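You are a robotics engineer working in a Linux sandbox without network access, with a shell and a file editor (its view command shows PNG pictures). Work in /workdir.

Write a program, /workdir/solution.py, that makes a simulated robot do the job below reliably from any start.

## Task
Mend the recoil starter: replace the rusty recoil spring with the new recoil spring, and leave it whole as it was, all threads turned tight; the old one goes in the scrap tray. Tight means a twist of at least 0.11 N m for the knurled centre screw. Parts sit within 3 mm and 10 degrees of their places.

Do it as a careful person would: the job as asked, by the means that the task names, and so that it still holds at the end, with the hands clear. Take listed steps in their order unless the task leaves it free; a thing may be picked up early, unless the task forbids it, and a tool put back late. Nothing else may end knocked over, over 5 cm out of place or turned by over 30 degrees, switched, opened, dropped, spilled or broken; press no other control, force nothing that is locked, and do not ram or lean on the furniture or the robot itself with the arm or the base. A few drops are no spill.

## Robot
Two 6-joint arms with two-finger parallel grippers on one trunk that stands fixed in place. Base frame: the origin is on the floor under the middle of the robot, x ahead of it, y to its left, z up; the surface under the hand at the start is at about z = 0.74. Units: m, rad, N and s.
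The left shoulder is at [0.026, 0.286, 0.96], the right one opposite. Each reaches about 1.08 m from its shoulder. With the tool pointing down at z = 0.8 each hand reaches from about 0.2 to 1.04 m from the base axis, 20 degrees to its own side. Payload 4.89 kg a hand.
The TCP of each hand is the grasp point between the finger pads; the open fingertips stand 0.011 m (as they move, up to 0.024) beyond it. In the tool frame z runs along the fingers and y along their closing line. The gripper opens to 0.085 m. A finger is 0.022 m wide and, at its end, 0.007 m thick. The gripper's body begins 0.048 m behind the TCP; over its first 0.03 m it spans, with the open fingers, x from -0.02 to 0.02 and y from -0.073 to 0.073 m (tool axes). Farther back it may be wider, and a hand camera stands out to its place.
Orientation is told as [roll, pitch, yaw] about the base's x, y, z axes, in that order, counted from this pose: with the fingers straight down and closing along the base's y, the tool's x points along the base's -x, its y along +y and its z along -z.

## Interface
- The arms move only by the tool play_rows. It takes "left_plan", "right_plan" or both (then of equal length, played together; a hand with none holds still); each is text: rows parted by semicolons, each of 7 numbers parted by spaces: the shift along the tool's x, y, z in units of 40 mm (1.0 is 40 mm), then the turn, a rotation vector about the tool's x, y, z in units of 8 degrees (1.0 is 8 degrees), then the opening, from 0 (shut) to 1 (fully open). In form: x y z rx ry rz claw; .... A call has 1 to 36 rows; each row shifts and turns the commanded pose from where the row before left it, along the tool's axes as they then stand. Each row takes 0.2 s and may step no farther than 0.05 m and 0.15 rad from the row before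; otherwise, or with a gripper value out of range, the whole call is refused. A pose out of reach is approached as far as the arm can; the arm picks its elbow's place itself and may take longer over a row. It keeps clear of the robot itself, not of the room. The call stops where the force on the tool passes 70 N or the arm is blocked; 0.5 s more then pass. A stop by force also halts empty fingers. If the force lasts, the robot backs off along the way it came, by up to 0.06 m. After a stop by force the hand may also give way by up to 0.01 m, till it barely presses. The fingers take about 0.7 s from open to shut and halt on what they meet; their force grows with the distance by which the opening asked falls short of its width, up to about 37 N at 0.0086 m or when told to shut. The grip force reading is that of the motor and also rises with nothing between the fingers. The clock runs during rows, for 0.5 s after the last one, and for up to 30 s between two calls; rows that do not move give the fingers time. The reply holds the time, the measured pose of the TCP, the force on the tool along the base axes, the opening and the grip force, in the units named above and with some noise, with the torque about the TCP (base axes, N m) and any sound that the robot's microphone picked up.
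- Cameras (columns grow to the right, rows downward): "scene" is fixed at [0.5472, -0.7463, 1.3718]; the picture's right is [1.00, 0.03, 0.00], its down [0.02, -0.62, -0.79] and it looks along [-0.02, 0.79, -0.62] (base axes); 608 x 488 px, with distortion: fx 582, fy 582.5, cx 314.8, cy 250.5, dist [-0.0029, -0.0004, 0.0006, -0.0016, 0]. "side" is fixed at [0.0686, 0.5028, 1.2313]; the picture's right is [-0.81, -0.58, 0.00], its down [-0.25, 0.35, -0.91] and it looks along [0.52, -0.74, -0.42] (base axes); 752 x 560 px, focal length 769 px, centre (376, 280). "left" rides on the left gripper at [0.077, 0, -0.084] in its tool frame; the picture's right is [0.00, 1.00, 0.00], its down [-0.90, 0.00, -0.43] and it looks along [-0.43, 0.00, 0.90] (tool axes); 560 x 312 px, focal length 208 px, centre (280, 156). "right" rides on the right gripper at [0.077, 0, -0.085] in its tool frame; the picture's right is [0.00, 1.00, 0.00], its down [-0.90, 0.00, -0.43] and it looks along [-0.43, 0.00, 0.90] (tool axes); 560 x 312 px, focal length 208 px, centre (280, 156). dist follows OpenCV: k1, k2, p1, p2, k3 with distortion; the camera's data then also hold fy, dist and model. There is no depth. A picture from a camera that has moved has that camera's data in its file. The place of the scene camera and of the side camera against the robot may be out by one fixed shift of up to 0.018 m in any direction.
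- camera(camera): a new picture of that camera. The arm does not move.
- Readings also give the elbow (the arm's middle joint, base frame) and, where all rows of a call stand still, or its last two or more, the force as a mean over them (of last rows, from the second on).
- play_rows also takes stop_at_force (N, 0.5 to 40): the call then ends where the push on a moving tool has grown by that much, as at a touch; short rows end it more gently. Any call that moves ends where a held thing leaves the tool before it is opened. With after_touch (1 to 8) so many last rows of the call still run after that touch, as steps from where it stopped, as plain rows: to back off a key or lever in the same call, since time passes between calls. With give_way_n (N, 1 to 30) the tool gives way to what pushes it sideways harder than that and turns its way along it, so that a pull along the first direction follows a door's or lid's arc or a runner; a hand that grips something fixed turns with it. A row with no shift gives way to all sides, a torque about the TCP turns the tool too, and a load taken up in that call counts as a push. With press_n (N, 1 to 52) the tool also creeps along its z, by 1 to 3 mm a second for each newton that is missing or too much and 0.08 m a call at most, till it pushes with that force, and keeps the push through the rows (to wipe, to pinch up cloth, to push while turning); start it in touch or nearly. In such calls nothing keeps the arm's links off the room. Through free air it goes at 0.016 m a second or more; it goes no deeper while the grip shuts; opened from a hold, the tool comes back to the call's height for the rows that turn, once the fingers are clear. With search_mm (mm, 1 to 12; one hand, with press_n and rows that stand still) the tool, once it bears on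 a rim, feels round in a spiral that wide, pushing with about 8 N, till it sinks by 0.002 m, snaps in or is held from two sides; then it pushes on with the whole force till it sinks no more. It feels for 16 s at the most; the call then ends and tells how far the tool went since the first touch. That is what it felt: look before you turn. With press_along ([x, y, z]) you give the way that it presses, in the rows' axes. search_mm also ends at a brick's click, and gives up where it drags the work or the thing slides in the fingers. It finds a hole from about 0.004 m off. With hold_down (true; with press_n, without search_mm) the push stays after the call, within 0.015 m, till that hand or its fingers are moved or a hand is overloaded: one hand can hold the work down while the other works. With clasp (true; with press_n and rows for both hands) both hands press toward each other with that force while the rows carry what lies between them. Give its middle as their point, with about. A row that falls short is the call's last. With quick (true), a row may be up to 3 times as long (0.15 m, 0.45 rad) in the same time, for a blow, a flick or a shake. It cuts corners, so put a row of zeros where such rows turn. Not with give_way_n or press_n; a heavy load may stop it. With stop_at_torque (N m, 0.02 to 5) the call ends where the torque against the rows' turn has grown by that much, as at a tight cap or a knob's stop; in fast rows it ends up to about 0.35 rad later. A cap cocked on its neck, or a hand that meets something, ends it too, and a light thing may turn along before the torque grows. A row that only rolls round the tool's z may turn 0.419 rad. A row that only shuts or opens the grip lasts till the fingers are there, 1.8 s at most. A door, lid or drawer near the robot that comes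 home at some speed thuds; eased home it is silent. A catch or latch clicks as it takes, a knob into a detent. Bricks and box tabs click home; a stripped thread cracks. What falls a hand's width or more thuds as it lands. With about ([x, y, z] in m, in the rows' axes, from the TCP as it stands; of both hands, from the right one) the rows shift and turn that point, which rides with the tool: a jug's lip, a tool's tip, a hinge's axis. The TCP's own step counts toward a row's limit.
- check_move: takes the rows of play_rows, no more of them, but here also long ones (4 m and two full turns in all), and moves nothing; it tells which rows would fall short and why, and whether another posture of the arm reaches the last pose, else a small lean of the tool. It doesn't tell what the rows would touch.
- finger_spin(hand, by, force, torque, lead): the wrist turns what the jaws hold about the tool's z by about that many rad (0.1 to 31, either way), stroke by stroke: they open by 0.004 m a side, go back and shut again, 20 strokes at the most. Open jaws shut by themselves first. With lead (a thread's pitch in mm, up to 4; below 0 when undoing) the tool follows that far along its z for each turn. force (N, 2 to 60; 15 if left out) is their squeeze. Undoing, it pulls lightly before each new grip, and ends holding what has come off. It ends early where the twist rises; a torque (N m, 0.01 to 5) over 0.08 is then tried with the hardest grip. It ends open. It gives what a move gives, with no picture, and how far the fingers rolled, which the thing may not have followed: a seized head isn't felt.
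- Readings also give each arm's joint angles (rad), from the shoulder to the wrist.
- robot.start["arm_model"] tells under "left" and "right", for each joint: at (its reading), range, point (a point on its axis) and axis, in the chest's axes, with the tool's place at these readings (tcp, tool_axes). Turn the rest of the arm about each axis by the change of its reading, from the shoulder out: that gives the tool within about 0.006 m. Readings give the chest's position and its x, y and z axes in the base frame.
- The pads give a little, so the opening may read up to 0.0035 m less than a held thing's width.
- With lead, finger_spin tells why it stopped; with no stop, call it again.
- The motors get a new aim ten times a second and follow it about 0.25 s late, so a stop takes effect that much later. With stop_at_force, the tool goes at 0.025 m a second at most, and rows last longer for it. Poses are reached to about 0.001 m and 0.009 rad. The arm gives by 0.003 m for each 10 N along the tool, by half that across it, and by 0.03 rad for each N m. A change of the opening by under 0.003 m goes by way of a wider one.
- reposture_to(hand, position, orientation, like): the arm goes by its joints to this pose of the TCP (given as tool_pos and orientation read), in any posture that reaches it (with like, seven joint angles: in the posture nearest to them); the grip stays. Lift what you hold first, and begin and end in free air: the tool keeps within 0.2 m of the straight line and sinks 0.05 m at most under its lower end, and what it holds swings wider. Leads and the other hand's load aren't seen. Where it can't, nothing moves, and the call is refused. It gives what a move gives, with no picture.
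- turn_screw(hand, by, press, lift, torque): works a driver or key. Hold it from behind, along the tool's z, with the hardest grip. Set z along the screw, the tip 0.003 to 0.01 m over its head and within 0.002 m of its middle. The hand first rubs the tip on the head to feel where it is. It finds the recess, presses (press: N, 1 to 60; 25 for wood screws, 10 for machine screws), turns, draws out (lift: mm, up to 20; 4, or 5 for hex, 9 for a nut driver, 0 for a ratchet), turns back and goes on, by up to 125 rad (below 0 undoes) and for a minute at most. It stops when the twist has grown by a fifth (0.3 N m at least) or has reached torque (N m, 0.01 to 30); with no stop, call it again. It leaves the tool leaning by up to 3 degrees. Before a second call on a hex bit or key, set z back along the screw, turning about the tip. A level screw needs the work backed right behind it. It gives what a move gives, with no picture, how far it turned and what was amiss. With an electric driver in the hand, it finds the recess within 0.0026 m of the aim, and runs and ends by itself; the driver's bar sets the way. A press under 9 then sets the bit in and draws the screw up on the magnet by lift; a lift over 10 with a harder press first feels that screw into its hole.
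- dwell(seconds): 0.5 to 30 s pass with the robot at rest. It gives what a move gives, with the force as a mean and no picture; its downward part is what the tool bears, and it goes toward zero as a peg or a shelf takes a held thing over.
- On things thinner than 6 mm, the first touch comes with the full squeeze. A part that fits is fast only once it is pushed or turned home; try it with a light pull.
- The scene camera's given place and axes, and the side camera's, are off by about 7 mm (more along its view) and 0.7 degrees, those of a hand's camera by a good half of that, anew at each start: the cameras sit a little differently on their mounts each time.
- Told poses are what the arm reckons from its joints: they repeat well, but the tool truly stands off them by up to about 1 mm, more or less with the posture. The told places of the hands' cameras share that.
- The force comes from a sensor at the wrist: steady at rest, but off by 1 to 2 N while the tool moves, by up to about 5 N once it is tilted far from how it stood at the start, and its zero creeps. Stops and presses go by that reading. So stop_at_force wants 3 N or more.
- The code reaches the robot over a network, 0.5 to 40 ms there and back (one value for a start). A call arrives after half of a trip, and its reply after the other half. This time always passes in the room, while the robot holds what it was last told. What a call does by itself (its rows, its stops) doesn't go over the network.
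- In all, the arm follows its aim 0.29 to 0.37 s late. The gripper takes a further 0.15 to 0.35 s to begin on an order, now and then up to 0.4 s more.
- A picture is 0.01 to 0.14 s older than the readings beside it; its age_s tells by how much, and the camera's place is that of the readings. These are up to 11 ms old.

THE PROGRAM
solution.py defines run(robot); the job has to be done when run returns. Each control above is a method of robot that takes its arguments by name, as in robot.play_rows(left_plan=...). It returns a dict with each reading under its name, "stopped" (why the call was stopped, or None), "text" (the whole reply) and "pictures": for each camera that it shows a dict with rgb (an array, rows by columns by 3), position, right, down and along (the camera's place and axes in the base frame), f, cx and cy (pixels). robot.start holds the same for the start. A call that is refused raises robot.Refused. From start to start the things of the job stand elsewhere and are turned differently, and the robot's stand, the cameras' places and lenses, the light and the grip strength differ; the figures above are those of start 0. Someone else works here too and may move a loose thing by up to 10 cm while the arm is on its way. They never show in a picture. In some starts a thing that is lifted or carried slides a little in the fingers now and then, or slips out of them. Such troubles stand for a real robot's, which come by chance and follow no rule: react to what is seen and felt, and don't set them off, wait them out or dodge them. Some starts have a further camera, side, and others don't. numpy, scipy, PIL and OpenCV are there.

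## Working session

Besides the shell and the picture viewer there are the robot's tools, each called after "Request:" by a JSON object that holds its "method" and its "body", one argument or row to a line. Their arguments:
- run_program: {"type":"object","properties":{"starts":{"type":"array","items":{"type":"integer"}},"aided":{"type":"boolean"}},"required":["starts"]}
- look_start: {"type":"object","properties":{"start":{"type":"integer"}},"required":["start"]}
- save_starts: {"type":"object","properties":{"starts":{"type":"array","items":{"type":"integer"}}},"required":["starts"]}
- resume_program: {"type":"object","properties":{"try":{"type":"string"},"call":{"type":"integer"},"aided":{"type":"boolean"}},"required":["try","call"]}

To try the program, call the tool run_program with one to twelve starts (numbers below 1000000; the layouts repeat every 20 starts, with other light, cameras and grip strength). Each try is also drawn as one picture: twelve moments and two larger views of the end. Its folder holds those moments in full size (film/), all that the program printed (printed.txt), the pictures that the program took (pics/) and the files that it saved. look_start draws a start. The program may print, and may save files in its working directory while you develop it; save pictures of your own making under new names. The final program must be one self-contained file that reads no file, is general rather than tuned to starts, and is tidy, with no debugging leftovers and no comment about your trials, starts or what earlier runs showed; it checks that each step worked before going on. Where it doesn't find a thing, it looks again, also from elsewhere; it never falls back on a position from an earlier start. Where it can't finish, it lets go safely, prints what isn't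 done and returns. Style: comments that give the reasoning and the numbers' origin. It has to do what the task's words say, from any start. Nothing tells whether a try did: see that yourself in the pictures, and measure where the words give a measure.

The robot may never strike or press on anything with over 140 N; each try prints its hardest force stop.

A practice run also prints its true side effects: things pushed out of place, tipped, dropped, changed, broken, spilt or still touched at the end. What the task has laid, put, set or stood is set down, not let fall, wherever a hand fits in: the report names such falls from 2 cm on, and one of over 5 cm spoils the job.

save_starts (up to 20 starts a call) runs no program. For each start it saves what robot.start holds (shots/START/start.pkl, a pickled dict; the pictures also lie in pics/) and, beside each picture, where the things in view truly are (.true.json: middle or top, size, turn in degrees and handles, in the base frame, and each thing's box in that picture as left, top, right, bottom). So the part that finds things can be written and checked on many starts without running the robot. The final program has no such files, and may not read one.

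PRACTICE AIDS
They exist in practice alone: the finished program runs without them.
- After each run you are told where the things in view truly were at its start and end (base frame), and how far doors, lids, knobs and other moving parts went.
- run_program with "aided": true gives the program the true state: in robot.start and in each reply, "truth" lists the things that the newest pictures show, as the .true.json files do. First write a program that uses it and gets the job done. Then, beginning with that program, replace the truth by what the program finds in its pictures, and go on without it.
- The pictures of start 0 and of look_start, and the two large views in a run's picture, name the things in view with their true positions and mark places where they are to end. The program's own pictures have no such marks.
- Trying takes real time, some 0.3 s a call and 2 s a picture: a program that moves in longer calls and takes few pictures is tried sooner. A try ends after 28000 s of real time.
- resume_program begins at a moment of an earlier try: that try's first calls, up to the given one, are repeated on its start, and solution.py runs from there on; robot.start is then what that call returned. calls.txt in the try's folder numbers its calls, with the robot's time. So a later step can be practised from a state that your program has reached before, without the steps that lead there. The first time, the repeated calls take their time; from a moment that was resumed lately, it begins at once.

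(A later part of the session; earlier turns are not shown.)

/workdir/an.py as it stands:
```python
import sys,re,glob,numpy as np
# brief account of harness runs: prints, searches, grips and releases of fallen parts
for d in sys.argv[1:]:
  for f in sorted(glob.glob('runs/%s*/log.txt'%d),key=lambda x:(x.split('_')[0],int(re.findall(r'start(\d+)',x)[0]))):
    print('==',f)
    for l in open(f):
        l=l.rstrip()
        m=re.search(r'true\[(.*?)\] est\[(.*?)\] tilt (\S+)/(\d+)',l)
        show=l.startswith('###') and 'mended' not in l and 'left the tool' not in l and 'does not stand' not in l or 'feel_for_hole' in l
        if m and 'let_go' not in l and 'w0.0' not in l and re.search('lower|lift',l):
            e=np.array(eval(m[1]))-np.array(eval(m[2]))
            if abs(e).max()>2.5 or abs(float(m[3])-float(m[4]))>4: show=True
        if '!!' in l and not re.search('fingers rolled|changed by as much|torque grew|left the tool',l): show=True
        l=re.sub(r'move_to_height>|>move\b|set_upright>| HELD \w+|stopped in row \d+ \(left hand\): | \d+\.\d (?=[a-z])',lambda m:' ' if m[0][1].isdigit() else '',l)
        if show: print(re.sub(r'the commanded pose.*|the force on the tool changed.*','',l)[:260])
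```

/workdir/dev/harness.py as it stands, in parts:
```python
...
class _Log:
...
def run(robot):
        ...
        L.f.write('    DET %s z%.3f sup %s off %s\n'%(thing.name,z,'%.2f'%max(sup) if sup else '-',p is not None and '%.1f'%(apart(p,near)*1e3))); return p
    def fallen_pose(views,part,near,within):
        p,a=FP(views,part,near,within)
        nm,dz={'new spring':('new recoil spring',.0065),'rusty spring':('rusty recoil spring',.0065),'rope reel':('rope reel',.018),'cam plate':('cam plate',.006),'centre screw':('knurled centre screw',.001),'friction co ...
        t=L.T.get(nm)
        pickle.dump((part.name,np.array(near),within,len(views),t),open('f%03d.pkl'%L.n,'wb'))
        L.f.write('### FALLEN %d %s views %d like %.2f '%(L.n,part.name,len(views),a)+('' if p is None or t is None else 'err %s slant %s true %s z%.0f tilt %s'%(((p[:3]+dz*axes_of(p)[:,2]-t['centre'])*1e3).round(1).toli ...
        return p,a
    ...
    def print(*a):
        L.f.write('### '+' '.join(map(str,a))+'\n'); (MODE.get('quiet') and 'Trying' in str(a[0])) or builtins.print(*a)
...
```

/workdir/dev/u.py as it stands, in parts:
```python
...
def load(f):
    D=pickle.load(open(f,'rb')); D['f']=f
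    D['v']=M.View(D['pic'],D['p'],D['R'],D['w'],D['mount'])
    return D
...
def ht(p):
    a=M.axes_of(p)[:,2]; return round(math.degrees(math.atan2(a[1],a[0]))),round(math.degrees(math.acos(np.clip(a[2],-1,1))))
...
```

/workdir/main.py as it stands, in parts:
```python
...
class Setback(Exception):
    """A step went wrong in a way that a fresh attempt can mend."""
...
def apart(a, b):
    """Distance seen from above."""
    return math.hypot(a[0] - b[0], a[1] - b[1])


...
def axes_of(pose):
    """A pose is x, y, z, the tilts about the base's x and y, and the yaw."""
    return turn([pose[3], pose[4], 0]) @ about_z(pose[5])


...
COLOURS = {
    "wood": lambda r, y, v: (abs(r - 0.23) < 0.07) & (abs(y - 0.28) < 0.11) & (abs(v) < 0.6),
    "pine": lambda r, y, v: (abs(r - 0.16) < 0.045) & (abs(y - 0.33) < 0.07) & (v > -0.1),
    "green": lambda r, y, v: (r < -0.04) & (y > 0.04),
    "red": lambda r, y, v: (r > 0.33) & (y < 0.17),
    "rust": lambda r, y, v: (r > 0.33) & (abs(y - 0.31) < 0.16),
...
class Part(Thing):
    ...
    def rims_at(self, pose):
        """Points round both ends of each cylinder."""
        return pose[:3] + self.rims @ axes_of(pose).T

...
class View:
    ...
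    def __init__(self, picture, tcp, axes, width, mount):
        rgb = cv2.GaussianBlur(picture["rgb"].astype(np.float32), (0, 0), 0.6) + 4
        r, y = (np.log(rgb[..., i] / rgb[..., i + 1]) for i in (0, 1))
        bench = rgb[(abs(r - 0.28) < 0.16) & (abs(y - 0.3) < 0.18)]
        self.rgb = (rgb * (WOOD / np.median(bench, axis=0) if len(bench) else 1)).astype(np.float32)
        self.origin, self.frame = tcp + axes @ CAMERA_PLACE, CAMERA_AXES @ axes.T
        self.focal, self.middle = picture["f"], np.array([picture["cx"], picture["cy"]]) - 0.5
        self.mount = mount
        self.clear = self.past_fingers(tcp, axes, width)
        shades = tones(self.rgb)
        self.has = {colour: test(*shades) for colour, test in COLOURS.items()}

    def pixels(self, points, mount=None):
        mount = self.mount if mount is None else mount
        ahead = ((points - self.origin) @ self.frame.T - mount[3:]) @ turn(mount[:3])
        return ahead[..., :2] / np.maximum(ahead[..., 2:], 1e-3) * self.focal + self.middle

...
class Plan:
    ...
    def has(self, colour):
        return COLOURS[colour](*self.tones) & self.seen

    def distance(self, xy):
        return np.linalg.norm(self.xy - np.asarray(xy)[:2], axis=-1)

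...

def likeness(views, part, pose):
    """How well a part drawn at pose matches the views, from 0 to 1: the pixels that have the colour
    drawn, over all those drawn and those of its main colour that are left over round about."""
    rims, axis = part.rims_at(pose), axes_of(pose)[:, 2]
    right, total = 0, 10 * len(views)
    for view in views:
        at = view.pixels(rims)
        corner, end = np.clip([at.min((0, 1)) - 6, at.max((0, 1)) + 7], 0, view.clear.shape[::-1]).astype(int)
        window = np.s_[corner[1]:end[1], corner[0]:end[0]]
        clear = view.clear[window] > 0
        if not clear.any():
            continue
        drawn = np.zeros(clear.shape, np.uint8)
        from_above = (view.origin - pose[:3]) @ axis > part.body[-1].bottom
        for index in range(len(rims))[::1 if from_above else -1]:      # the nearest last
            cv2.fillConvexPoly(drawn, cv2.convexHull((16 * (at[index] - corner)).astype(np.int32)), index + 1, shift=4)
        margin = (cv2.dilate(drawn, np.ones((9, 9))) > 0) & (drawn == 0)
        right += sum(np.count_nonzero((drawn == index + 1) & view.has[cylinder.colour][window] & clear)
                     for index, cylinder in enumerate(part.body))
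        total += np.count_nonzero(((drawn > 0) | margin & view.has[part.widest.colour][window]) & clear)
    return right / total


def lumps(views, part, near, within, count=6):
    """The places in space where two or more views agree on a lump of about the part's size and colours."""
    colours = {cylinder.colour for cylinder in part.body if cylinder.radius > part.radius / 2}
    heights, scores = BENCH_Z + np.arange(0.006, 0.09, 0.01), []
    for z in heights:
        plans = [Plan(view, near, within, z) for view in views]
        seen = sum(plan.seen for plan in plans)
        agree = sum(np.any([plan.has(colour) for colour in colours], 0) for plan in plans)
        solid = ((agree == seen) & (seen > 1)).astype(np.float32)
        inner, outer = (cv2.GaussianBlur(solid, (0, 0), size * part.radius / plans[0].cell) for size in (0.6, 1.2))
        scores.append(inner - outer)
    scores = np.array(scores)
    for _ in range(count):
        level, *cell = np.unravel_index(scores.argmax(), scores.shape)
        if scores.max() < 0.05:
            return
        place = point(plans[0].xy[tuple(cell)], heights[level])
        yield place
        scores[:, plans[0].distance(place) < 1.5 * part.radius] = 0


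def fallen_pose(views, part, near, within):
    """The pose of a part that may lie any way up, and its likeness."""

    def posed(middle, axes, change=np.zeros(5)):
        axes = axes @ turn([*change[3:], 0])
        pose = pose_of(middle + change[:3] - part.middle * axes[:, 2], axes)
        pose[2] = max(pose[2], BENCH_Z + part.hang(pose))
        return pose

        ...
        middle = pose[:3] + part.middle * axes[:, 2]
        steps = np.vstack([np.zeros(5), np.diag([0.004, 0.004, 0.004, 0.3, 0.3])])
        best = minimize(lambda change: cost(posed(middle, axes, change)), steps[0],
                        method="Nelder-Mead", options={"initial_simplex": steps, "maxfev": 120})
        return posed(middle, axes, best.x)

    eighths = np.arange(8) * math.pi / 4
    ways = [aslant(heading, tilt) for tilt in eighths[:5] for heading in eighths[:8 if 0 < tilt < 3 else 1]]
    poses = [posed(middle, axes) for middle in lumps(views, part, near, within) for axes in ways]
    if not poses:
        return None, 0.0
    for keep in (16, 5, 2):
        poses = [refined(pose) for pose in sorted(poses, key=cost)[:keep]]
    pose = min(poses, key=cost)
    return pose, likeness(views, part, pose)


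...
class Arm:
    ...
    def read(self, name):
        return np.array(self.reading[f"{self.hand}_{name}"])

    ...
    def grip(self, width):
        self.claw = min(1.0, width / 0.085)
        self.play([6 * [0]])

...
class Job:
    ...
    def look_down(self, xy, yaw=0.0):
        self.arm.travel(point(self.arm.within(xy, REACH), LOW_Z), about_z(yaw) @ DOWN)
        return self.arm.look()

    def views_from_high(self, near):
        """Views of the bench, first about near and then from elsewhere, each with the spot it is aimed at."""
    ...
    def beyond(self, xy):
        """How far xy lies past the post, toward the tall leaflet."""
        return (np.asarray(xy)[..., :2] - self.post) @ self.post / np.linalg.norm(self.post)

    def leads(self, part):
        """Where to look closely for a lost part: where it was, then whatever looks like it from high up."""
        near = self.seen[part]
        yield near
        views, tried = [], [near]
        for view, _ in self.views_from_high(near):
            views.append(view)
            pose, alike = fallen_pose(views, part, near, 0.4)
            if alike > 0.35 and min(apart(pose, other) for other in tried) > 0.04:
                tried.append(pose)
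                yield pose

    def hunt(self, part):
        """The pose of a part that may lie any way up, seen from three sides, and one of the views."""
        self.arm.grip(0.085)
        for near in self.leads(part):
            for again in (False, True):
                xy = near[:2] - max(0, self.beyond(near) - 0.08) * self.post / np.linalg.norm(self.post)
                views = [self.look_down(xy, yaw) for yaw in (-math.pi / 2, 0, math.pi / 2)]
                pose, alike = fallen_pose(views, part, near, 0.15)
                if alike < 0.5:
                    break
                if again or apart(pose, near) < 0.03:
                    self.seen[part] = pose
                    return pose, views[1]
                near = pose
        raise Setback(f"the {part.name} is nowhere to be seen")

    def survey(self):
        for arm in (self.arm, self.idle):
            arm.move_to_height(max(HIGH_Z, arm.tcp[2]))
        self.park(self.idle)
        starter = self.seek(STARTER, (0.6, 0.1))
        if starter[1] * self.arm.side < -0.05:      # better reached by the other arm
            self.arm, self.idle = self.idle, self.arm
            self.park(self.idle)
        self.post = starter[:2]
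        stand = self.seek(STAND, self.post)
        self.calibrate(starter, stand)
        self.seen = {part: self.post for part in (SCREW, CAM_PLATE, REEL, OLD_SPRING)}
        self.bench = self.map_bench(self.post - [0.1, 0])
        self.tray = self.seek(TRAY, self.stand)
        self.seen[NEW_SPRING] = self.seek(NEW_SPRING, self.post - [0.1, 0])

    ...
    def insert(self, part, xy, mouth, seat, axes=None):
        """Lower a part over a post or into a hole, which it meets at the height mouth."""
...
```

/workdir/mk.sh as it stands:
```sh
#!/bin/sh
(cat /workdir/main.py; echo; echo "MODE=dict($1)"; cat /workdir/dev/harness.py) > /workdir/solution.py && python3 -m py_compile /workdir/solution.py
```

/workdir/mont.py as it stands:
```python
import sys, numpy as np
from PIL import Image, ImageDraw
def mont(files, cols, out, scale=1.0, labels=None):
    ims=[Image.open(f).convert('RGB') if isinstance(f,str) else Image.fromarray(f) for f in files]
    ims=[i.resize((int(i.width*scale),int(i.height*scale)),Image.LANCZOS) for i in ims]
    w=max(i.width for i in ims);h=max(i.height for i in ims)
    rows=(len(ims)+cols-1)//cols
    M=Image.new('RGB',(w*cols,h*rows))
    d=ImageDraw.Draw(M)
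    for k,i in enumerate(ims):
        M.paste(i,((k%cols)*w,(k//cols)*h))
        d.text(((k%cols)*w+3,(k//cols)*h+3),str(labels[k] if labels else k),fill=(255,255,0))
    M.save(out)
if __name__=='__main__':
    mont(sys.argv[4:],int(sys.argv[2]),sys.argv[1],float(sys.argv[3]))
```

```bash
cd /workdir && python3 an.py 031 | grep -v 'out of reach'
```

```text
== runs/031_start1/log.txt
### DROP call 49 z857 new spring onto_bench carry 0/20: [-114.0, -18.0] z746 tilt 180 yaw 128.0
### FALLEN 65 new spring views 3 like 0.91 err [-0.1, 0.6, 2.6] slant [-44.0, 175.0] true [-114.0, -18.0] z746 tilt 180
### FALLEN 71 new spring views 3 like 0.91 err [0.2, 0.9, 3.1] slant [180.0, 174.0] true [-114.0, -18.0] z746 tilt 180
 84  turn_over>carry>lift>move p[595.7, 103.1, 857.8] o[0.0, 0.0, -0.0] w51.2 F[-0.1, -0.2, -0.8] r true[0.7, -0.1, 14.3] est[0.0, -0.3, 11.3] tilt 180/180
 86  turn_over>lower_onto>lower>move p[530.7, 330.3, 767.0] o[0.0, 0.0, -1.57] w51.2 F[0.5, -0.4, 1.5] r true[0.7, 0.2, 14.5] est[0.0, -0.3, 11.3] tilt 180/180 !! 
### FALLEN 96 new spring views 3 like 0.92 err [0.0, -0.3, 1.4] slant [94.0, 178.0] true [-179.0, 211.0] z746 tilt 180
### FALLEN 114 new spring views 3 like 0.81 err [-191.9, 83.9, 19.1] slant [136.0, 116.0] true [-181.0, 228.0] z747 tilt 0
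### FALLEN 120 new spring views 3 like 0.83 err [-289.3, -124.6, 19.5] slant [-100.0, 112.0] true [-181.0, 228.0] z747 tilt 0
### Trying again: the fingers met something on their way down to the new spring.
### FALLEN 132 new spring views 3 like 0.72 err [-229.0, -72.4, 16.1] slant [13.0, 135.0] true [-181.0, 228.0] z747 tilt 0
### FALLEN 138 new spring views 3 like 0.72 err [-188.4, -37.4, 17.1] slant [12.0, 130.0] true [-181.0, 228.0] z747 tilt 0
### Trying again: the new spring is not in the fingers.
### FALLEN 154 new spring views 3 like 0.83 err [-296.7, -239.8, 19.6] slant [-102.0, 108.0] true [-181.0, 228.0] z747 tilt 0
### FALLEN 160 new spring views 3 like 0.79 err [-183.6, -131.2, 19.4] slant [-1.0, 112.0] true [-181.0, 228.0] z747 tilt 0
### Trying again: the new spring is not in the fingers.
### FALLEN 174 new spring views 3 like 0.75 err [-173.4, -236.2, 17.8] slant [-83.0, 127.0] true [-181.0, 228.0] z747 tilt 0
### FALLEN 180 new spring views 3 like 0.73 err [-147.8, -328.3, 2.6] slant [98.0, 173.0] true [-181.0, 228.0] z747 tilt 0
### Trying again: the new spring is not in the fingers.
### FALLEN 196 new spring views 3 like 0.80 err [-78.1, -389.2, 16.9] slant [-3.0, 131.0] true [-181.0, 228.0] z747 tilt 0
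### FALLEN 202 new spring views 3 like 0.83 err [-181.4, -185.0, 19.5] slant [88.0, 113.0] true [-181.0, 228.0] z747 tilt 0
### Trying again: the new spring is not in the fingers.
### FALLEN 218 new spring views 3 like 0.74 err [-154.6, -298.1, -0.3] slant [-159.0, 180.0] true [-181.0, 228.0] z747 tilt 0
### FALLEN 224 new spring views 3 like 0.83 err [-74.0, -455.8, 14.4] slant [-69.0, 141.0] true [-181.0, 228.0] z747 tilt 0
### Trying again: the fingers met something on their way down to the new spring.
### Stopped: the new spring cannot be set upright. Not done: j.shift(NEW_SPRING,j.onto_bench).
== runs/031_start13/log.txt
### DROP call 49 z858 new spring onto_bench carry 0/9: [-34.0, -195.0] z747 tilt 0 yaw -100.0
### DROP call 68 z858 new spring onto_bench carry 0/6: [-52.0, -186.0] z747 tilt 0 yaw -110.0
### DROP call 86 z858 new spring onto_bench carry 0/5: [-61.0, -186.0] z747 tilt 0 yaw -95.0
### DROP call 106 z859 new spring onto_bench carry 0/5: [-88.0, -200.0] z747 tilt 0 yaw -101.0
```

```bash
cd /workdir && awk '$1>=97 && $1<=114' runs/031_start1/log.txt | cut -c1-250 | sed 's/set_upright>//'; cd dev; cat > t4.py <<'EOF'
from u import *
import os
def fset(run,n):
    d='/workdir/runs/%s/'%run
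    name,near,within,k,t=pickle.load(open(d+'f%03d.pkl'%n,'rb'))
    fs=[f for f in sorted(glob.glob(d+'c*.pkl'),key=lambda x:int(re.findall(r'c(\d+)\.pkl',x)[0])) if int(re.findall(r'c(\d+)\.pkl',f)[0])<=n]
    Ds=[]
    for f in fs[::-1]:
        if len(Ds)==k: break
        D=load(f)
        if k==3 and within<0.2 or 'leads' in D['st']: Ds.insert(0,D)
    part=[p for p in vars(M).values() if isinstance(p,M.Part) and p.name==name][0]
    return Ds,part,near,within,t
if __name__=='__main__':
    ims=[]
    for a in sys.argv[1:]:
        run,n=a.split(':'); Ds,part,near,within,t=fset(run,int(n))
        p,s=M.fallen_pose([D['v'] for D in Ds],part,near,within)
        print(a,s,p is not None and (p[:3].round(3),ht(p)),t and t['centre'])
        for D in Ds:
            v=D['v']; im=D['pic']['rgb'].copy()
            if p is not None:
                for r in v.pixels(part.rims_at(p)): cv2.polylines(im,[cv2.convexHull(r.round().astype(np.int32))],True,(255,0,255),1)
            ims.append(im)
        for D in Ds:
            v=D['v']; o=np.zeros_like(D['pic']['rgb'])
            for c in part.body[::-1]: o[v.has[c.colour]]=(255,255,255) if c.colour==part.widest.colour else (0,100,255)
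            o[v.clear==0]=o[v.clear==0]//3+np.array([60,0,0],np.uint8); ims.append(o)
    mont(ims,3,'/workdir/m.png',1.0)
EOF
python3 t4.py 031_start1:96 031_start1:114
```

```text
 97  179.2 turn_over>take_fallen>grip p[530.1, 329.9, 879.8] o[0.0, -0.0, 1.57] w66.4 F[0.0, 0.0, 0.2]
 98  186.5 turn_over>take_fallen>travel>move p[530.9, 299.1, 880.7] o[-0.01, 1.13, -1.58] w66.4 F[-2.5, 1.4, 1.0]
 99  192.0 turn_over>take_fallen>reach_for>settle>move p[531.0, 298.9, 771.3] o[-0.0, 1.13, -1.58] w66.4 F[-2.5, 1.6, 1.4]
100  194.0 turn_over>take_fallen>reach_for>move p[530.6, 317.2, 763.1] o[-0.0, 1.13, -1.58] w66.4 F[-2.2, 1.2, 1.0]
101  196.0 turn_over>take_fallen>close_on>grip p[530.6, 317.0, 763.2] o[-0.0, 1.13, -1.58] w51.2 F[-1.9, 0.9, 1.3]
102  200.9 turn_over>carry>lift>move_to_height>move p[530.5, 316.8, 855.1] o[-0.0, 1.13, -1.58] w51.2 F[-2.0, 1.1, -0.7] HELD new r true[-4.0, -0.5, 16.5] est[-2.6, 0.4, 16.4] tilt 180/180
103  204.8 turn_over>carry>move p[529.2, 343.2, 856.1] o[0.0, -0.78, -1.58] w51.2 F[2.2, 0.7, -2.7] HELD new r true[-3.4, -0.1, 16.5] est[-2.6, 0.4, 16.4] tilt 70/70
104  209.2 turn_over>lower_onto>lower>move_to_height>move p[529.9, 342.6, 772.6] o[0.0, -0.78, -1.58] w50.8 F[2.0, 1.0, -3.1] HELD new r true[-4.0, 0.2, 16.5] est[-2.6, 0.4, 16.4] tilt 69/70 !! stopped in row 19 (left hand): the force on 
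105  210.5 turn_over>release>let_go>grip p[529.8, 342.7, 773.8] o[0.0, -0.78, -1.58] w66.0 F[2.0, 1.3, -1.5]
106  213.2 turn_over>release>move p[529.4, 367.8, 799.5] o[0.0, -0.78, -1.58] w66.0 F[1.9, 0.8, -1.5]
107  217.6 withdraw>move_to_height>move p[529.4, 367.7, 881.0] o[0.0, -0.78, -1.58] w66.0 F[1.8, 0.9, -2.0]
108  218.9 hunt>grip p[529.4, 367.7, 881.0] o[0.0, -0.78, -1.58] w84.8 F[2.0, 0.9, -2.0]
109  221.2 hunt>look_down>travel>move p[530.3, 329.8, 881.0] o[0.0, -0.0, -1.57] w84.8 F[-0.4, -0.1, -0.2]
110 PIC hunt>look_down>look
111  224.7 hunt>look_down>travel>move p[530.3, 329.4, 881.2] o[0.0, 0.0, 0.0] w84.8 F[0.4, 0.3, -0.2]
112 PIC hunt>look_down>look
113  228.2 hunt>look_down>travel>move p[530.4, 329.4, 881.2] o[0.0, 0.0, 1.57] w84.8 F[0.4, 0.5, 0.1]
114 PIC hunt>look_down>look
031_start1:96 0.9172113289760349 (array([0.531, 0.33 , 0.754]), (94, 178)) [0.531, 0.331, 0.746]
031_start1:114 0.8127665428532123 (array([0.341, 0.428, 0.769]), (136, 116)) [0.529, 0.348, 0.747]
```

View /workdir/m.png

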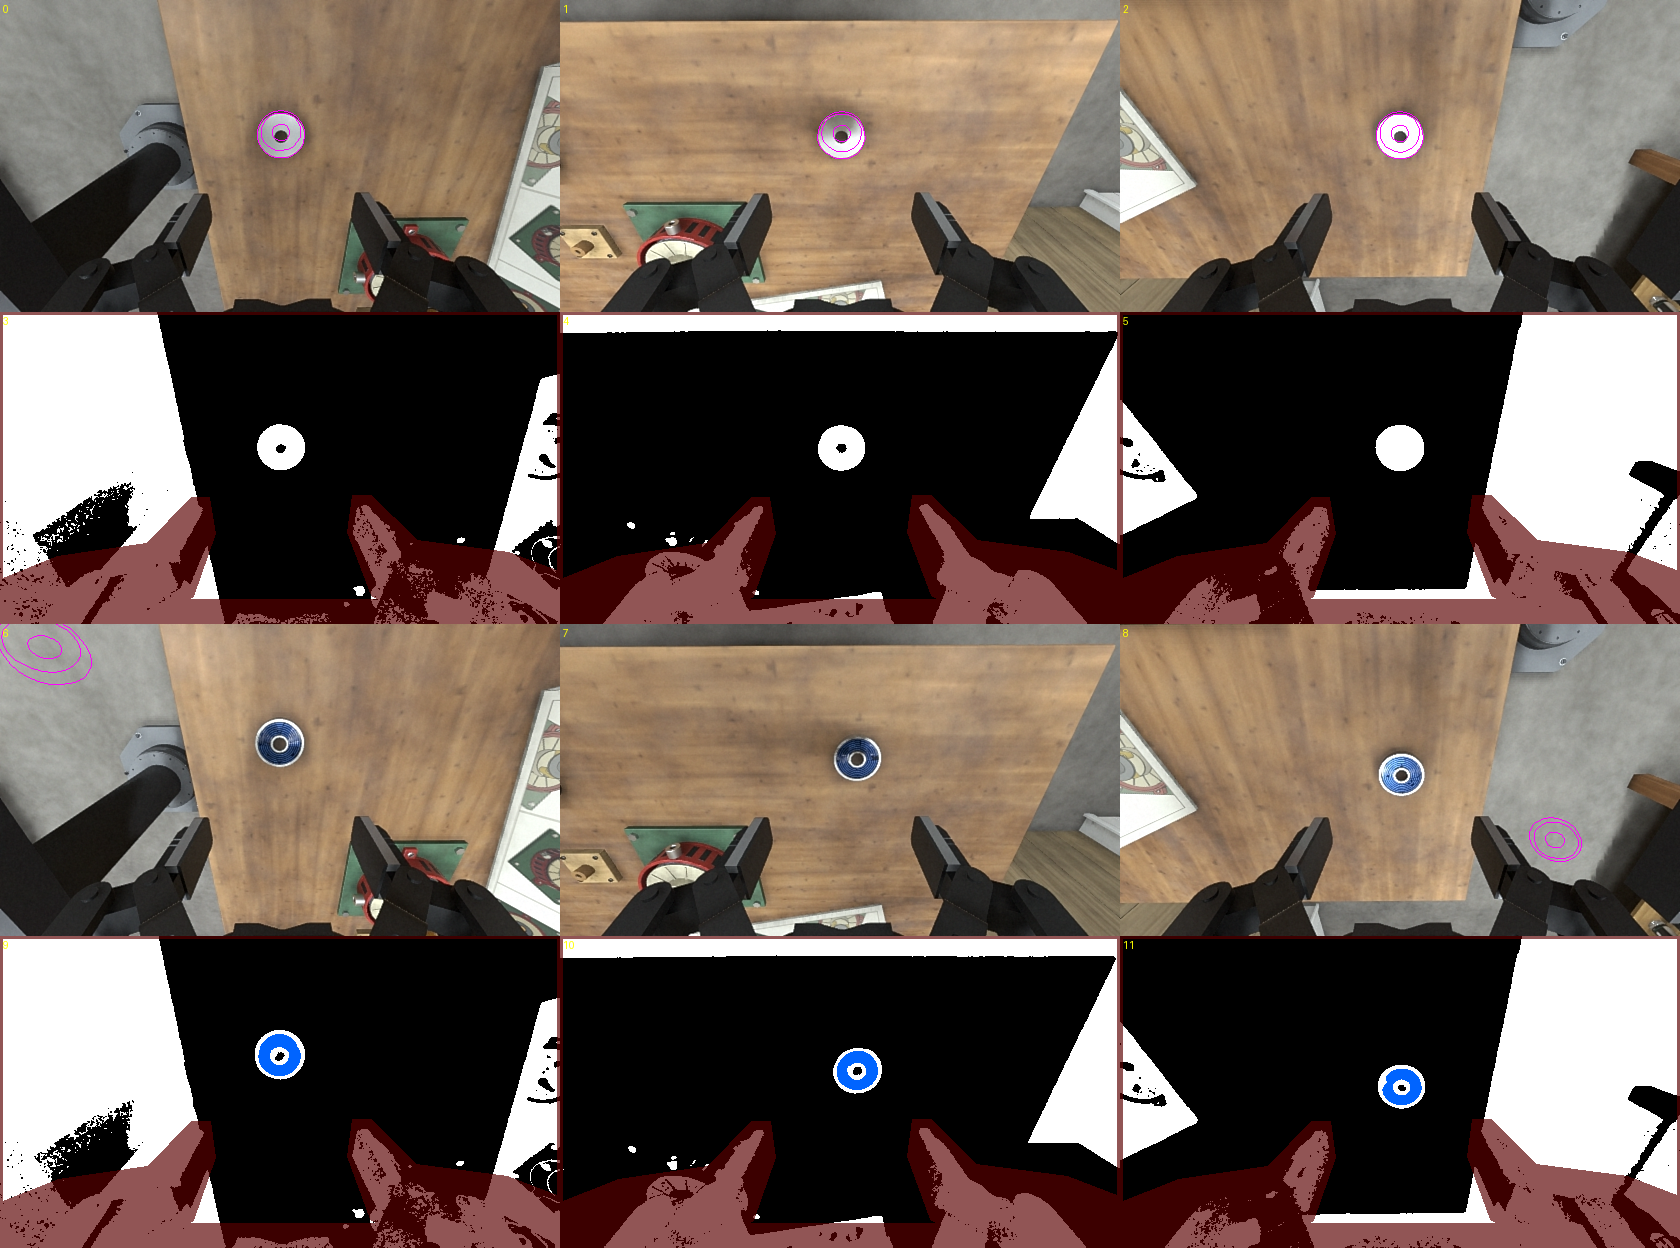

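```bash
cd /workdir && python3 - <<'EOF'
s=open('main.py').read()
a=s.index('def likeness('); b=s.index('def lumps(')
s=s[:a]+'''def likeness(views, part, pose):
    """How well a part drawn at pose matches the views, from 0 to 1: the share of the drawing that has
    its colours, times the share of a 4 pixel margin round it that does not have its main colour."""
    rims, axis = part.rims_at(pose), axes_of(pose)[:, 2]
    counts, area = np.zeros(4), 1.0
    for view in views:
        at = view.pixels(rims)
        corner, end = np.clip([at.min((0, 1)) - 6, at.max((0, 1)) + 7], 0, view.clear.shape[::-1]).astype(int)
        window = np.s_[corner[1]:end[1], corner[0]:end[0]]
        clear = view.clear[window] > 0
        if not clear.any():
            continue
        hulls = [cv2.convexHull((16 * (points - corner)).astype(np.int32)) for points in at]
        area += max(map(cv2.contourArea, hulls)) / 16 ** 2
        drawn = np.zeros(clear.shape, np.uint8)
        from_above = (view.origin - pose[:3]) @ axis > part.body[-1].bottom
        for index in range(len(hulls))[::1 if from_above else -1]:      # the nearest last
            cv2.fillConvexPoly(drawn, hulls[index], index + 1, shift=4)
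        right = np.choose(drawn, [False] + [view.has[cylinder.colour][window] for cylinder in part.body])
        margin = (cv2.dilate(drawn, np.ones((9, 9))) > 0) & (drawn == 0)
        counts += [np.count_nonzero(mask & clear)
                   for mask in (right, drawn > 0, margin & ~view.has[part.widest.colour][window], margin)]
    # What the fingers hide is left out, as long as that is less than a third.
    return counts[0] / max(counts[1], area / 1.5) * counts[2] / max(counts[3], 1)


'''+s[b:]
open('main.py','w').write(s)
EOF
cd dev; cat > t5.py <<'EOF'
from t4 import *
import time
for pat in sys.argv[1:]:
  for f in sorted(glob.glob('/workdir/runs/%s*/f*.pkl'%pat)):
    run=f.split('/')[-2]; n=int(re.findall(r'f(\d+)\.pkl',f)[0])
    Ds,part,near,within,t=fset(run,n); t0=time.time()
    p,s=M.fallen_pose([D['v'] for D in Ds],part,near,within)
    e=None if p is None else ((p[:3]+DZ[part.name]*M.axes_of(p)[:,2]-t['centre'])*1e3).round(1).tolist()
    print(run[:3]+run[9:],n,part.name[:5],len(Ds),'%.2f'%s,e,p is not None and ht(p)[1],'true',t.get('tilt'),'d%.0f'%(M.apart(near,t['centre'])*1e3),'%.0fs'%(time.time()-t0))
EOF
python3 t5.py 029 031
```

```text
0290 78 centr 3 0.81 [-0.7, 0.3, -1.0] 177 true 180 d19 1s
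0290 98 centr 3 0.78 [-0.4, -0.4, -0.9] 177 true 180 d1 1s
0290 113 centr 3 0.79 [-0.3, 0.1, -0.6] 176 true 180 d0 1s
0290 128 centr 3 0.78 [-0.5, 0.1, -1.5] 177 true 180 d0 1s
0290 143 centr 3 0.78 [-0.6, -0.1, -0.1] 174 true 180 d0 1s
0290 158 centr 3 0.79 [-0.2, 0.4, 0.2] 175 true 180 d0 1s
0290 173 centr 3 0.78 [-0.4, 0.2, -0.4] 174 true 180 d1 1s
0290 188 centr 3 0.78 [0.8, -0.2, -0.8] 175 true 180 d1 1s
0292 72 centr 3 0.70 [-0.6, 1.6, 0.3] 92 true 90 d53 1s
0292 78 centr 3 0.68 [-0.5, 1.7, 0.0] 88 true 90 d1 1s
0292 102 centr 3 0.60 [-0.6, -0.1, 0.0] 89 true 90 d1 1s
0292 126 centr 3 0.89 [1.6, 0.5, -1.3] 10 true 0 d1 1s
0292 150 centr 3 0.90 [2.3, 0.8, -1.6] 11 true 0 d2 1s
0292 175 centr 3 0.89 [2.0, 0.8, -1.2] 13 true 0 d3 1s
0292 201 centr 3 0.89 [0.9, 0.6, -1.4] 10 true 0 d3 1s
0292 228 centr 3 0.89 [0.7, 0.2, -1.7] 8 true 0 d3 1s
0292 252 centr 3 0.89 [0.9, 0.4, -1.8] 9 true 0 d2 1s
0299 71 centr 3 0.77 [0.1, 0.4, 0.0] 83 true 90 d66 1s
0299 77 centr 3 0.78 [-0.3, 0.3, 0.1] 85 true 90 d2 1s
0299 101 centr 3 0.71 [0.5, -0.1, 0.0] 89 true 90 d1 1s
0299 123 centr 3 0.92 [-0.4, 0.3, -0.6] 2 true 0 d1 1s
0311 65 new s 3 0.91 [-0.0, 0.7, 5.7] 168 true 180 d47 2s
0311 71 new s 3 0.90 [0.3, 0.7, 3.3] 174 true 180 d1 2s
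0311 96 new s 3 0.92 [-0.1, -0.1, 1.8] 177 true 180 d1 2s
0311 114 new s 3 0.86 [0.4, 0.0, 0.6] 3 true 0 d19 2s
0311 120 new s 3 0.36 [-138.3, 87.0, 17.6] 127 true 0 d204 2s
0311 132 new s 3 0.40 [-164.4, -125.7, 9.3] 156 true 0 d312 2s
0311 138 new s 3 0.42 [-153.4, 23.9, 19.7] 105 true 0 d245 2s
0311 154 new s 3 0.41 [-162.8, -187.5, 11.5] 150 true 0 d197 1s
0311 160 new s 3 0.39 [-176.2, -210.1, 13.5] 144 true 0 d377 2s
0311 174 new s 3 0.34 [-140.5, -68.0, 18.1] 124 true 0 d231 2s
0311 180 new s 3 0.53 [-87.3, -374.7, 19.6] 73 true 0 d289 2s
0311 196 new s 3 0.64 [-77.3, -463.0, 19.5] 84 true 0 d360 1s
0311 202 new s 3 0.45 [36.5, -377.5, 11.2] 151 true 0 d398 2s
0311 218 new s 3 0.62 [-87.1, -376.3, 27.1] 105 true 0 d264 2s
0311 224 new s 3 0.64 [-78.2, -455.5, 18.8] 119 true 0 d336 1s
```

```bash
cd /workdir/dev; python3 t4.py 031_start1:196 029_start2:102
```

```text
031_start1:196 0.644636709044112 (array([ 0.45 , -0.109,  0.766]), (-79, 84)) [0.529, 0.348, 0.747]
029_start2:102 0.6042518308733135 (array([0.323, 0.061, 0.752]), (-90, 89)) [0.324, 0.06, 0.752]
```

View /workdir/m.png

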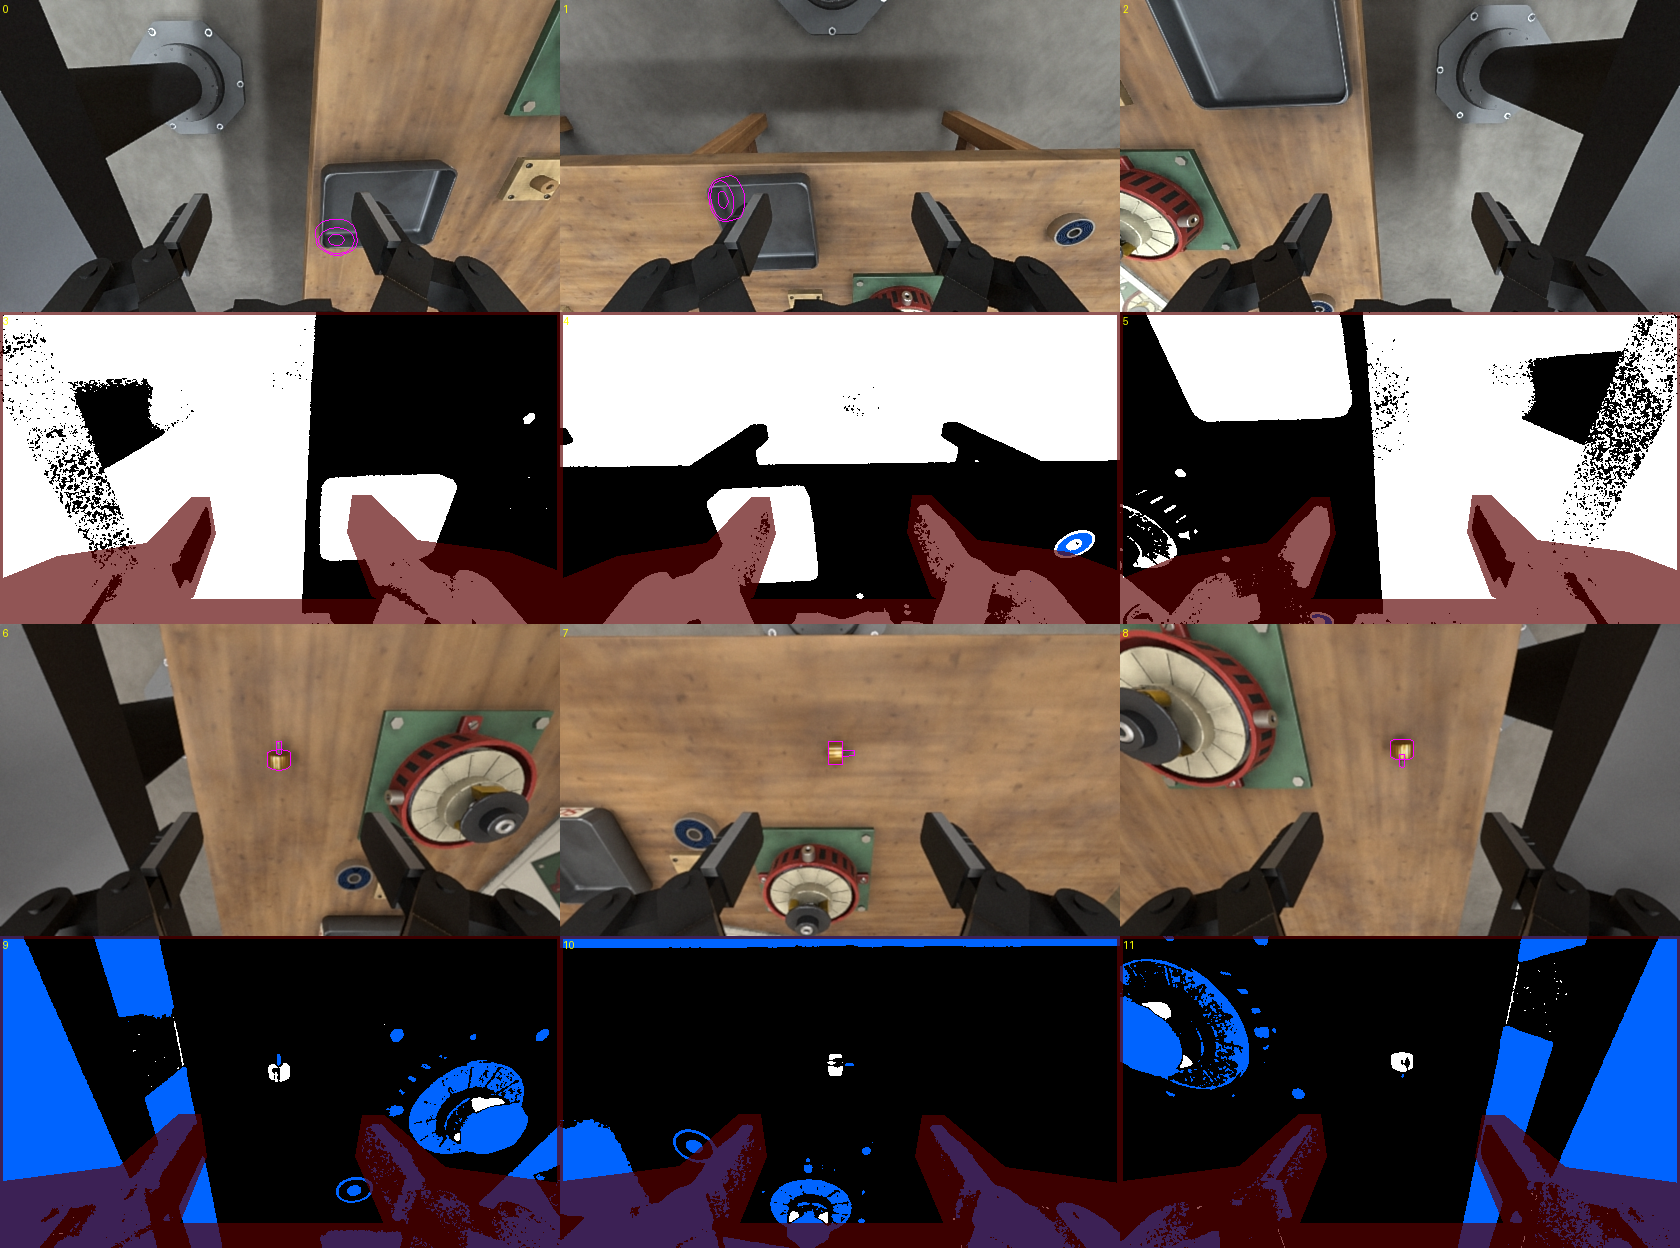

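```bash
cd /workdir && python3 - <<'EOF'
s=open('main.py').read()
def rep(a,b,n=1):
    global s
    assert s.count(a)==n,(a,s.count(a))
    s=s.replace(a,b)
rep('''        self.has = {colour: test(*shades) for colour, test in COLOURS.items()}
''','''        self.has = {colour: cv2.morphologyEx(np.uint8(test(*shades)), cv2.MORPH_CLOSE, np.ones((4, 4))) > 0
                    for colour, test in COLOURS.items()}    # with the holes that glare leaves filled in
'''.replace('(4, 4)','(5, 5)'))
rep('''def lumps(views, part, near, within, count=6):
''','''def lumps(views, part, near, within, ruled_out):
''')
rep('''    scores = np.array(scores)
    for _ in range(count):
''','''    scores = np.array(scores)
    for place in ruled_out:
        scores[:, plans[0].distance(place) < 0.04] = 0
    for _ in range(6):
''')
rep('def fallen_pose(views, part, near, within):','def fallen_pose(views, part, near, within, ruled_out=()):')
rep('lumps(views, part, near, within) for','lumps(views, part, near, within, ruled_out) for')
a=s.index('    def leads('); b=s.index('    def survey(')
s=s[:a]+'''    def leads(self, part):
        """Where to look closely for a lost part: where it was, then whatever looks like it from high up."""
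        near = self.seen[part]
        yield near
        views, ruled_out = [], []
        for view, _ in self.views_from_high(near):
            views.append(view)
            pose, alike = fallen_pose(views, part, near, 0.4, ruled_out)
            if alike > 0.35:
                yield pose
                ruled_out.append(pose)

    def hunt(self, part):
        """The pose of a part that may lie any way up, seen from three sides, and one of the views."""
        self.arm.grip(0.085)
        for near in self.leads(part):
            for _ in range(3):
                xy = near[:2] - max(0, self.beyond(near) - 0.08) * self.post / np.linalg.norm(self.post)
                views = [self.look_down(xy, yaw) for yaw in (-math.pi / 2, 0, math.pi / 2)]
                pose, alike = fallen_pose(views, part, near, 0.15)
                # A part scores 0.65 or more, and the corner of a larger thing up to 0.5.
                if alike > 0.55 and apart(pose, near) < 0.03:
                    self.seen[part] = pose
                    return pose, views[1]
                if alike < 0.35 or apart(pose, near) < 0.03:
                    break
                near = pose
        raise Setback(f"the {part.name} is nowhere to be seen")

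'''+s[b:]
open('main.py','w').write(s)
s=open('dev/harness.py').read()
rep('def fallen_pose(views,part,near,within):','def fallen_pose(views,part,near,within,ro=()):')
rep('FP(views,part,near,within)','FP(views,part,near,within,ro)')
open('dev/harness.py','w').write(s)
EOF
cd dev; python3 t5.py 029_start2 029_start9 031 | cut -c1-70 | awk 'NR%2==1'; cd ..; ./mk.sh "drop=('centre screw','cam plate','rusty spring','new spring'),phases=(0,1,0),times=1,p=1,quiet=1"
```

```text
0292 72 centr 3 0.74 [-0.5, 1.5, 0.0] 90 true 90 d53 1s
0292 102 centr 3 0.71 [-0.7, -0.0, -0.1] 89 true 90 d1 1s
0292 150 centr 3 0.90 [2.1, 1.3, -1.7] 11 true 0 d2 2s
0292 201 centr 3 0.89 [1.0, 0.7, -1.5] 10 true 0 d3 1s
0292 252 centr 3 0.89 [0.9, 0.4, -1.8] 9 true 0 d2 1s
0299 77 centr 3 0.81 [0.1, 0.4, 0.0] 83 true 90 d2 1s
0299 123 centr 3 0.92 [0.1, 0.3, -0.9] 3 true 0 d1 1s
0311 71 new s 3 0.88 [0.3, 0.8, 3.0] 174 true 180 d1 2s
0311 114 new s 3 0.86 [0.4, 0.0, 0.9] 3 true 0 d19 2s
0311 132 new s 3 0.39 [-166.3, -129.1, 8.7] 158 true 0 d312 2s
0311 154 new s 3 0.41 [-162.8, -187.5, 11.5] 150 true 0 d197 1s
0311 174 new s 3 0.34 [-140.5, -68.0, 18.1] 124 true 0 d231 2s
0311 196 new s 3 0.64 [-77.3, -463.0, 19.5] 84 true 0 d360 1s
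0311 218 new s 3 0.62 [-87.1, -376.4, 27.8] 106 true 0 d264 2s
```

Request:
{"method": "run_program", "body": {
  "starts": [3,14,17],
  "aided": true
}}

```text
start 3: the program ran to its end; ended at 1385 s after 594 calls; force stops 0; side effects: none; picture: runs/032_start3/film.png
truly, at the start (base frame, m): new recoil spring middle [0.389, -0.005, 0.747], turned 168.0 degrees; rope reel middle [0.56, 0.17, 0.785], turned -90.0 degrees; yellow starter pawl middle [0.56, 0.152, 0.8], turned -90.0 degrees; yellow starter pawl middle [0.56, 0.189, 0.8], turned 90.0 degrees; friction coil middle [0.56, 0.17, 0.801], turned -90.0 degrees; cam plate middle [0.56, 0.17, 0.815], turned -90.0 degrees; knurled centre screw middle [0.56, 0.17, 0.823], turned -90.0 degrees; scrap tray top [0.52, -0.135, 0.744], turned 90.0 degrees; scrap tray middle [0.52, -0.135, 0.754], turned -90.0 degrees; rubber damper middle [0.648, -0.47, 0.756], turned -90.0 degrees; bronze pivot bush middle [0.59, -0.47, 0.757], turned -90.0 degrees; blue retaining cap middle [0.706, -0.47, 0.754], turned -90.0 degrees; starter leaflet middle [0.866, 0.128, 0.873], turned -87.0 degrees; rubber damper middle [0.648, -0.52, 0.756], turned -90.0 degrees; bronze pivot bush middle [0.59, -0.52, 0.757], turned -90.0 degrees; blue retaining cap middle [0.706, -0.52, 0.754], turned -90.0 degrees
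truly, at the end (base frame, m): new recoil spring middle [0.389, -0.005, 0.747], turned 168.0 degrees; rope reel middle [0.56, 0.17, 0.785], turned -90.0 degrees; yellow starter pawl middle [0.56, 0.152, 0.8], turned -90.0 degrees; yellow starter pawl middle [0.56, 0.189, 0.8], turned 90.0 degrees; friction coil middle [0.56, 0.17, 0.801], turned -90.0 degrees; cam plate middle [0.56, 0.17, 0.815], turned -90.0 degrees; knurled centre screw middle [0.152, -0.148, 0.058], turned 7.0 degrees; scrap tray top [0.52, -0.135, 0.744], turned 90.0 degrees; scrap tray middle [0.52, -0.135, 0.754], turned -90.0 degrees; rubber damper middle [0.648, -0.47, 0.756], turned -90.0 degrees; bronze pivot bush middle [0.59, -0.47, 0.757], turned -90.0 degrees; blue retaining cap middle [0.706, -0.47, 0.754], turned -90.0 degrees; rubber damper middle [0.648, -0.52, 0.756], turned -90.0 degrees; bronze pivot bush middle [0.59, -0.52, 0.757], turned -90.0 degrees; blue retaining cap middle [0.706, -0.52, 0.754], turned -90.0 degrees; hand cleaner tin middle [1.015, -0.38, 0.79], turned -100.0 degrees
Stopped: the centre screw could not be put in its place. Not done: put the screw in its stand; take the cam plate off; take the reel off; put the rusty spring in the scrap tray; fit the new spring; put the reel back; put the cam plate back; put the screw back and turn it tight.

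start 14: the program ran to its end; ended at 1291 s after 500 calls; force stops 0; side effects: none; picture: runs/032_start14/film.png
truly, at the start (base frame, m): new recoil spring middle [0.389, 0.05, 0.747], turned 16.0 degrees; rope reel middle [0.56, 0.02, 0.785], turned -90.0 degrees; yellow starter pawl middle [0.56, 0.002, 0.8], turned -90.0 degrees; yellow starter pawl middle [0.56, 0.039, 0.8], turned 90.0 degrees; cam plate middle [0.56, 0.02, 0.815], turned -90.0 degrees; knurled centre screw middle [0.56, 0.02, 0.823], turned -90.0 degrees; scrap tray top [0.369, -0.213, 0.744], turned -61.0 degrees; scrap tray middle [0.369, -0.213, 0.754], turned 119.0 degrees; bronze pivot bush middle [0.59, -0.62, 0.757], turned -90.0 degrees; rubber damper middle [0.648, -0.62, 0.756], turned -90.0 degrees
truly, at the end (base frame, m): new recoil spring middle [0.56, 0.02, 0.761], turned 7.0 degrees; rope reel middle [0.56, 0.02, 0.785], turned -88.0 degrees; yellow starter pawl middle [0.561, 0.002, 0.8], turned -88.0 degrees; yellow starter pawl middle [0.559, 0.039, 0.8], turned 91.0 degrees; friction coil middle [0.56, 0.02, 0.801], turned -88.0 degrees; cam plate middle [0.56, 0.02, 0.815], turned 173.0 degrees; knurled centre screw middle [0.56, 0.02, 0.823], turned 42.0 degrees; rusty recoil spring middle [0.367, -0.215, 0.75], turned -112.0 degrees; scrap tray top [0.369, -0.213, 0.744], turned -61.0 degrees; starter leaflet middle [0.897, -0.045, 0.873], turned -106.0 degrees; scrap tray middle [0.369, -0.213, 0.754], turned 119.0 degrees; bronze pivot bush middle [0.59, -0.62, 0.757], turned -90.0 degrees; bronze pivot bush middle [0.59, -0.67, 0.757], turned -90.0 degrees; rubber damper middle [0.648, -0.62, 0.756], turned -90.0 degrees
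The starter is mended, and the rusty spring is in the scrap tray.

start 17: the program ran to its end; ended at 1427 s after 548 calls; force stops 0; side effects: none; picture: runs/032_start17/film.png
truly, at the start (base frame, m): new recoil spring middle [0.305, 0.032, 0.747], turned -70.0 degrees; rope reel middle [0.51, 0.12, 0.785], turned -90.0 degrees; yellow starter pawl middle [0.51, 0.102, 0.8], turned -90.0 degrees; yellow starter pawl middle [0.51, 0.139, 0.8], turned 90.0 degrees; friction coil middle [0.51, 0.12, 0.801], turned -90.0 degrees; cam plate middle [0.51, 0.12, 0.815], turned -90.0 degrees; knurled centre screw middle [0.51, 0.12, 0.823], turned -90.0 degrees; scrap tray top [0.47, -0.185, 0.744], turned 90.0 degrees; starter leaflet middle [0.717, 0.001, 0.873], turned -100.0 degrees; scrap tray middle [0.47, -0.185, 0.754], turned -90.0 degrees
truly, at the end (base frame, m): new recoil spring middle [0.509, 0.12, 0.761], turned -75.0 degrees; rope reel middle [0.51, 0.12, 0.785], turned -90.0 degrees; yellow starter pawl middle [0.511, 0.101, 0.8], turned -91.0 degrees; yellow starter pawl middle [0.51, 0.138, 0.8], turned 89.0 degrees; friction coil middle [0.51, 0.12, 0.801], turned -90.0 degrees; cam plate middle [0.51, 0.12, 0.815], turned -99.0 degrees; knurled centre screw middle [0.51, 0.12, 0.823], turned 105.0 degrees; rusty recoil spring middle [0.466, -0.187, 0.75], turned -166.0 degrees; scrap tray top [0.47, -0.188, 0.744], turned 90.0 degrees; starter leaflet middle [0.717, 0.001, 0.873], turned -100.0 degrees; scrap tray middle [0.47, -0.188, 0.754], turned -90.0 degrees; bronze pivot bush middle [0.54, -0.57, 0.757], turned -90.0 degrees; bronze pivot bush middle [0.54, -0.52, 0.757], turned -90.0 degrees; rubber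 damper middle [0.598, -0.57, 0.756], turned -90.0 degrees; rubber damper middle [0.598, -0.52, 0.756], turned -90.0 degrees; needle bearing middle [0.656, -0.67, 0.773], turned -90.0 degrees
The starter is mended, and the rusty spring is in the scrap tray.
```

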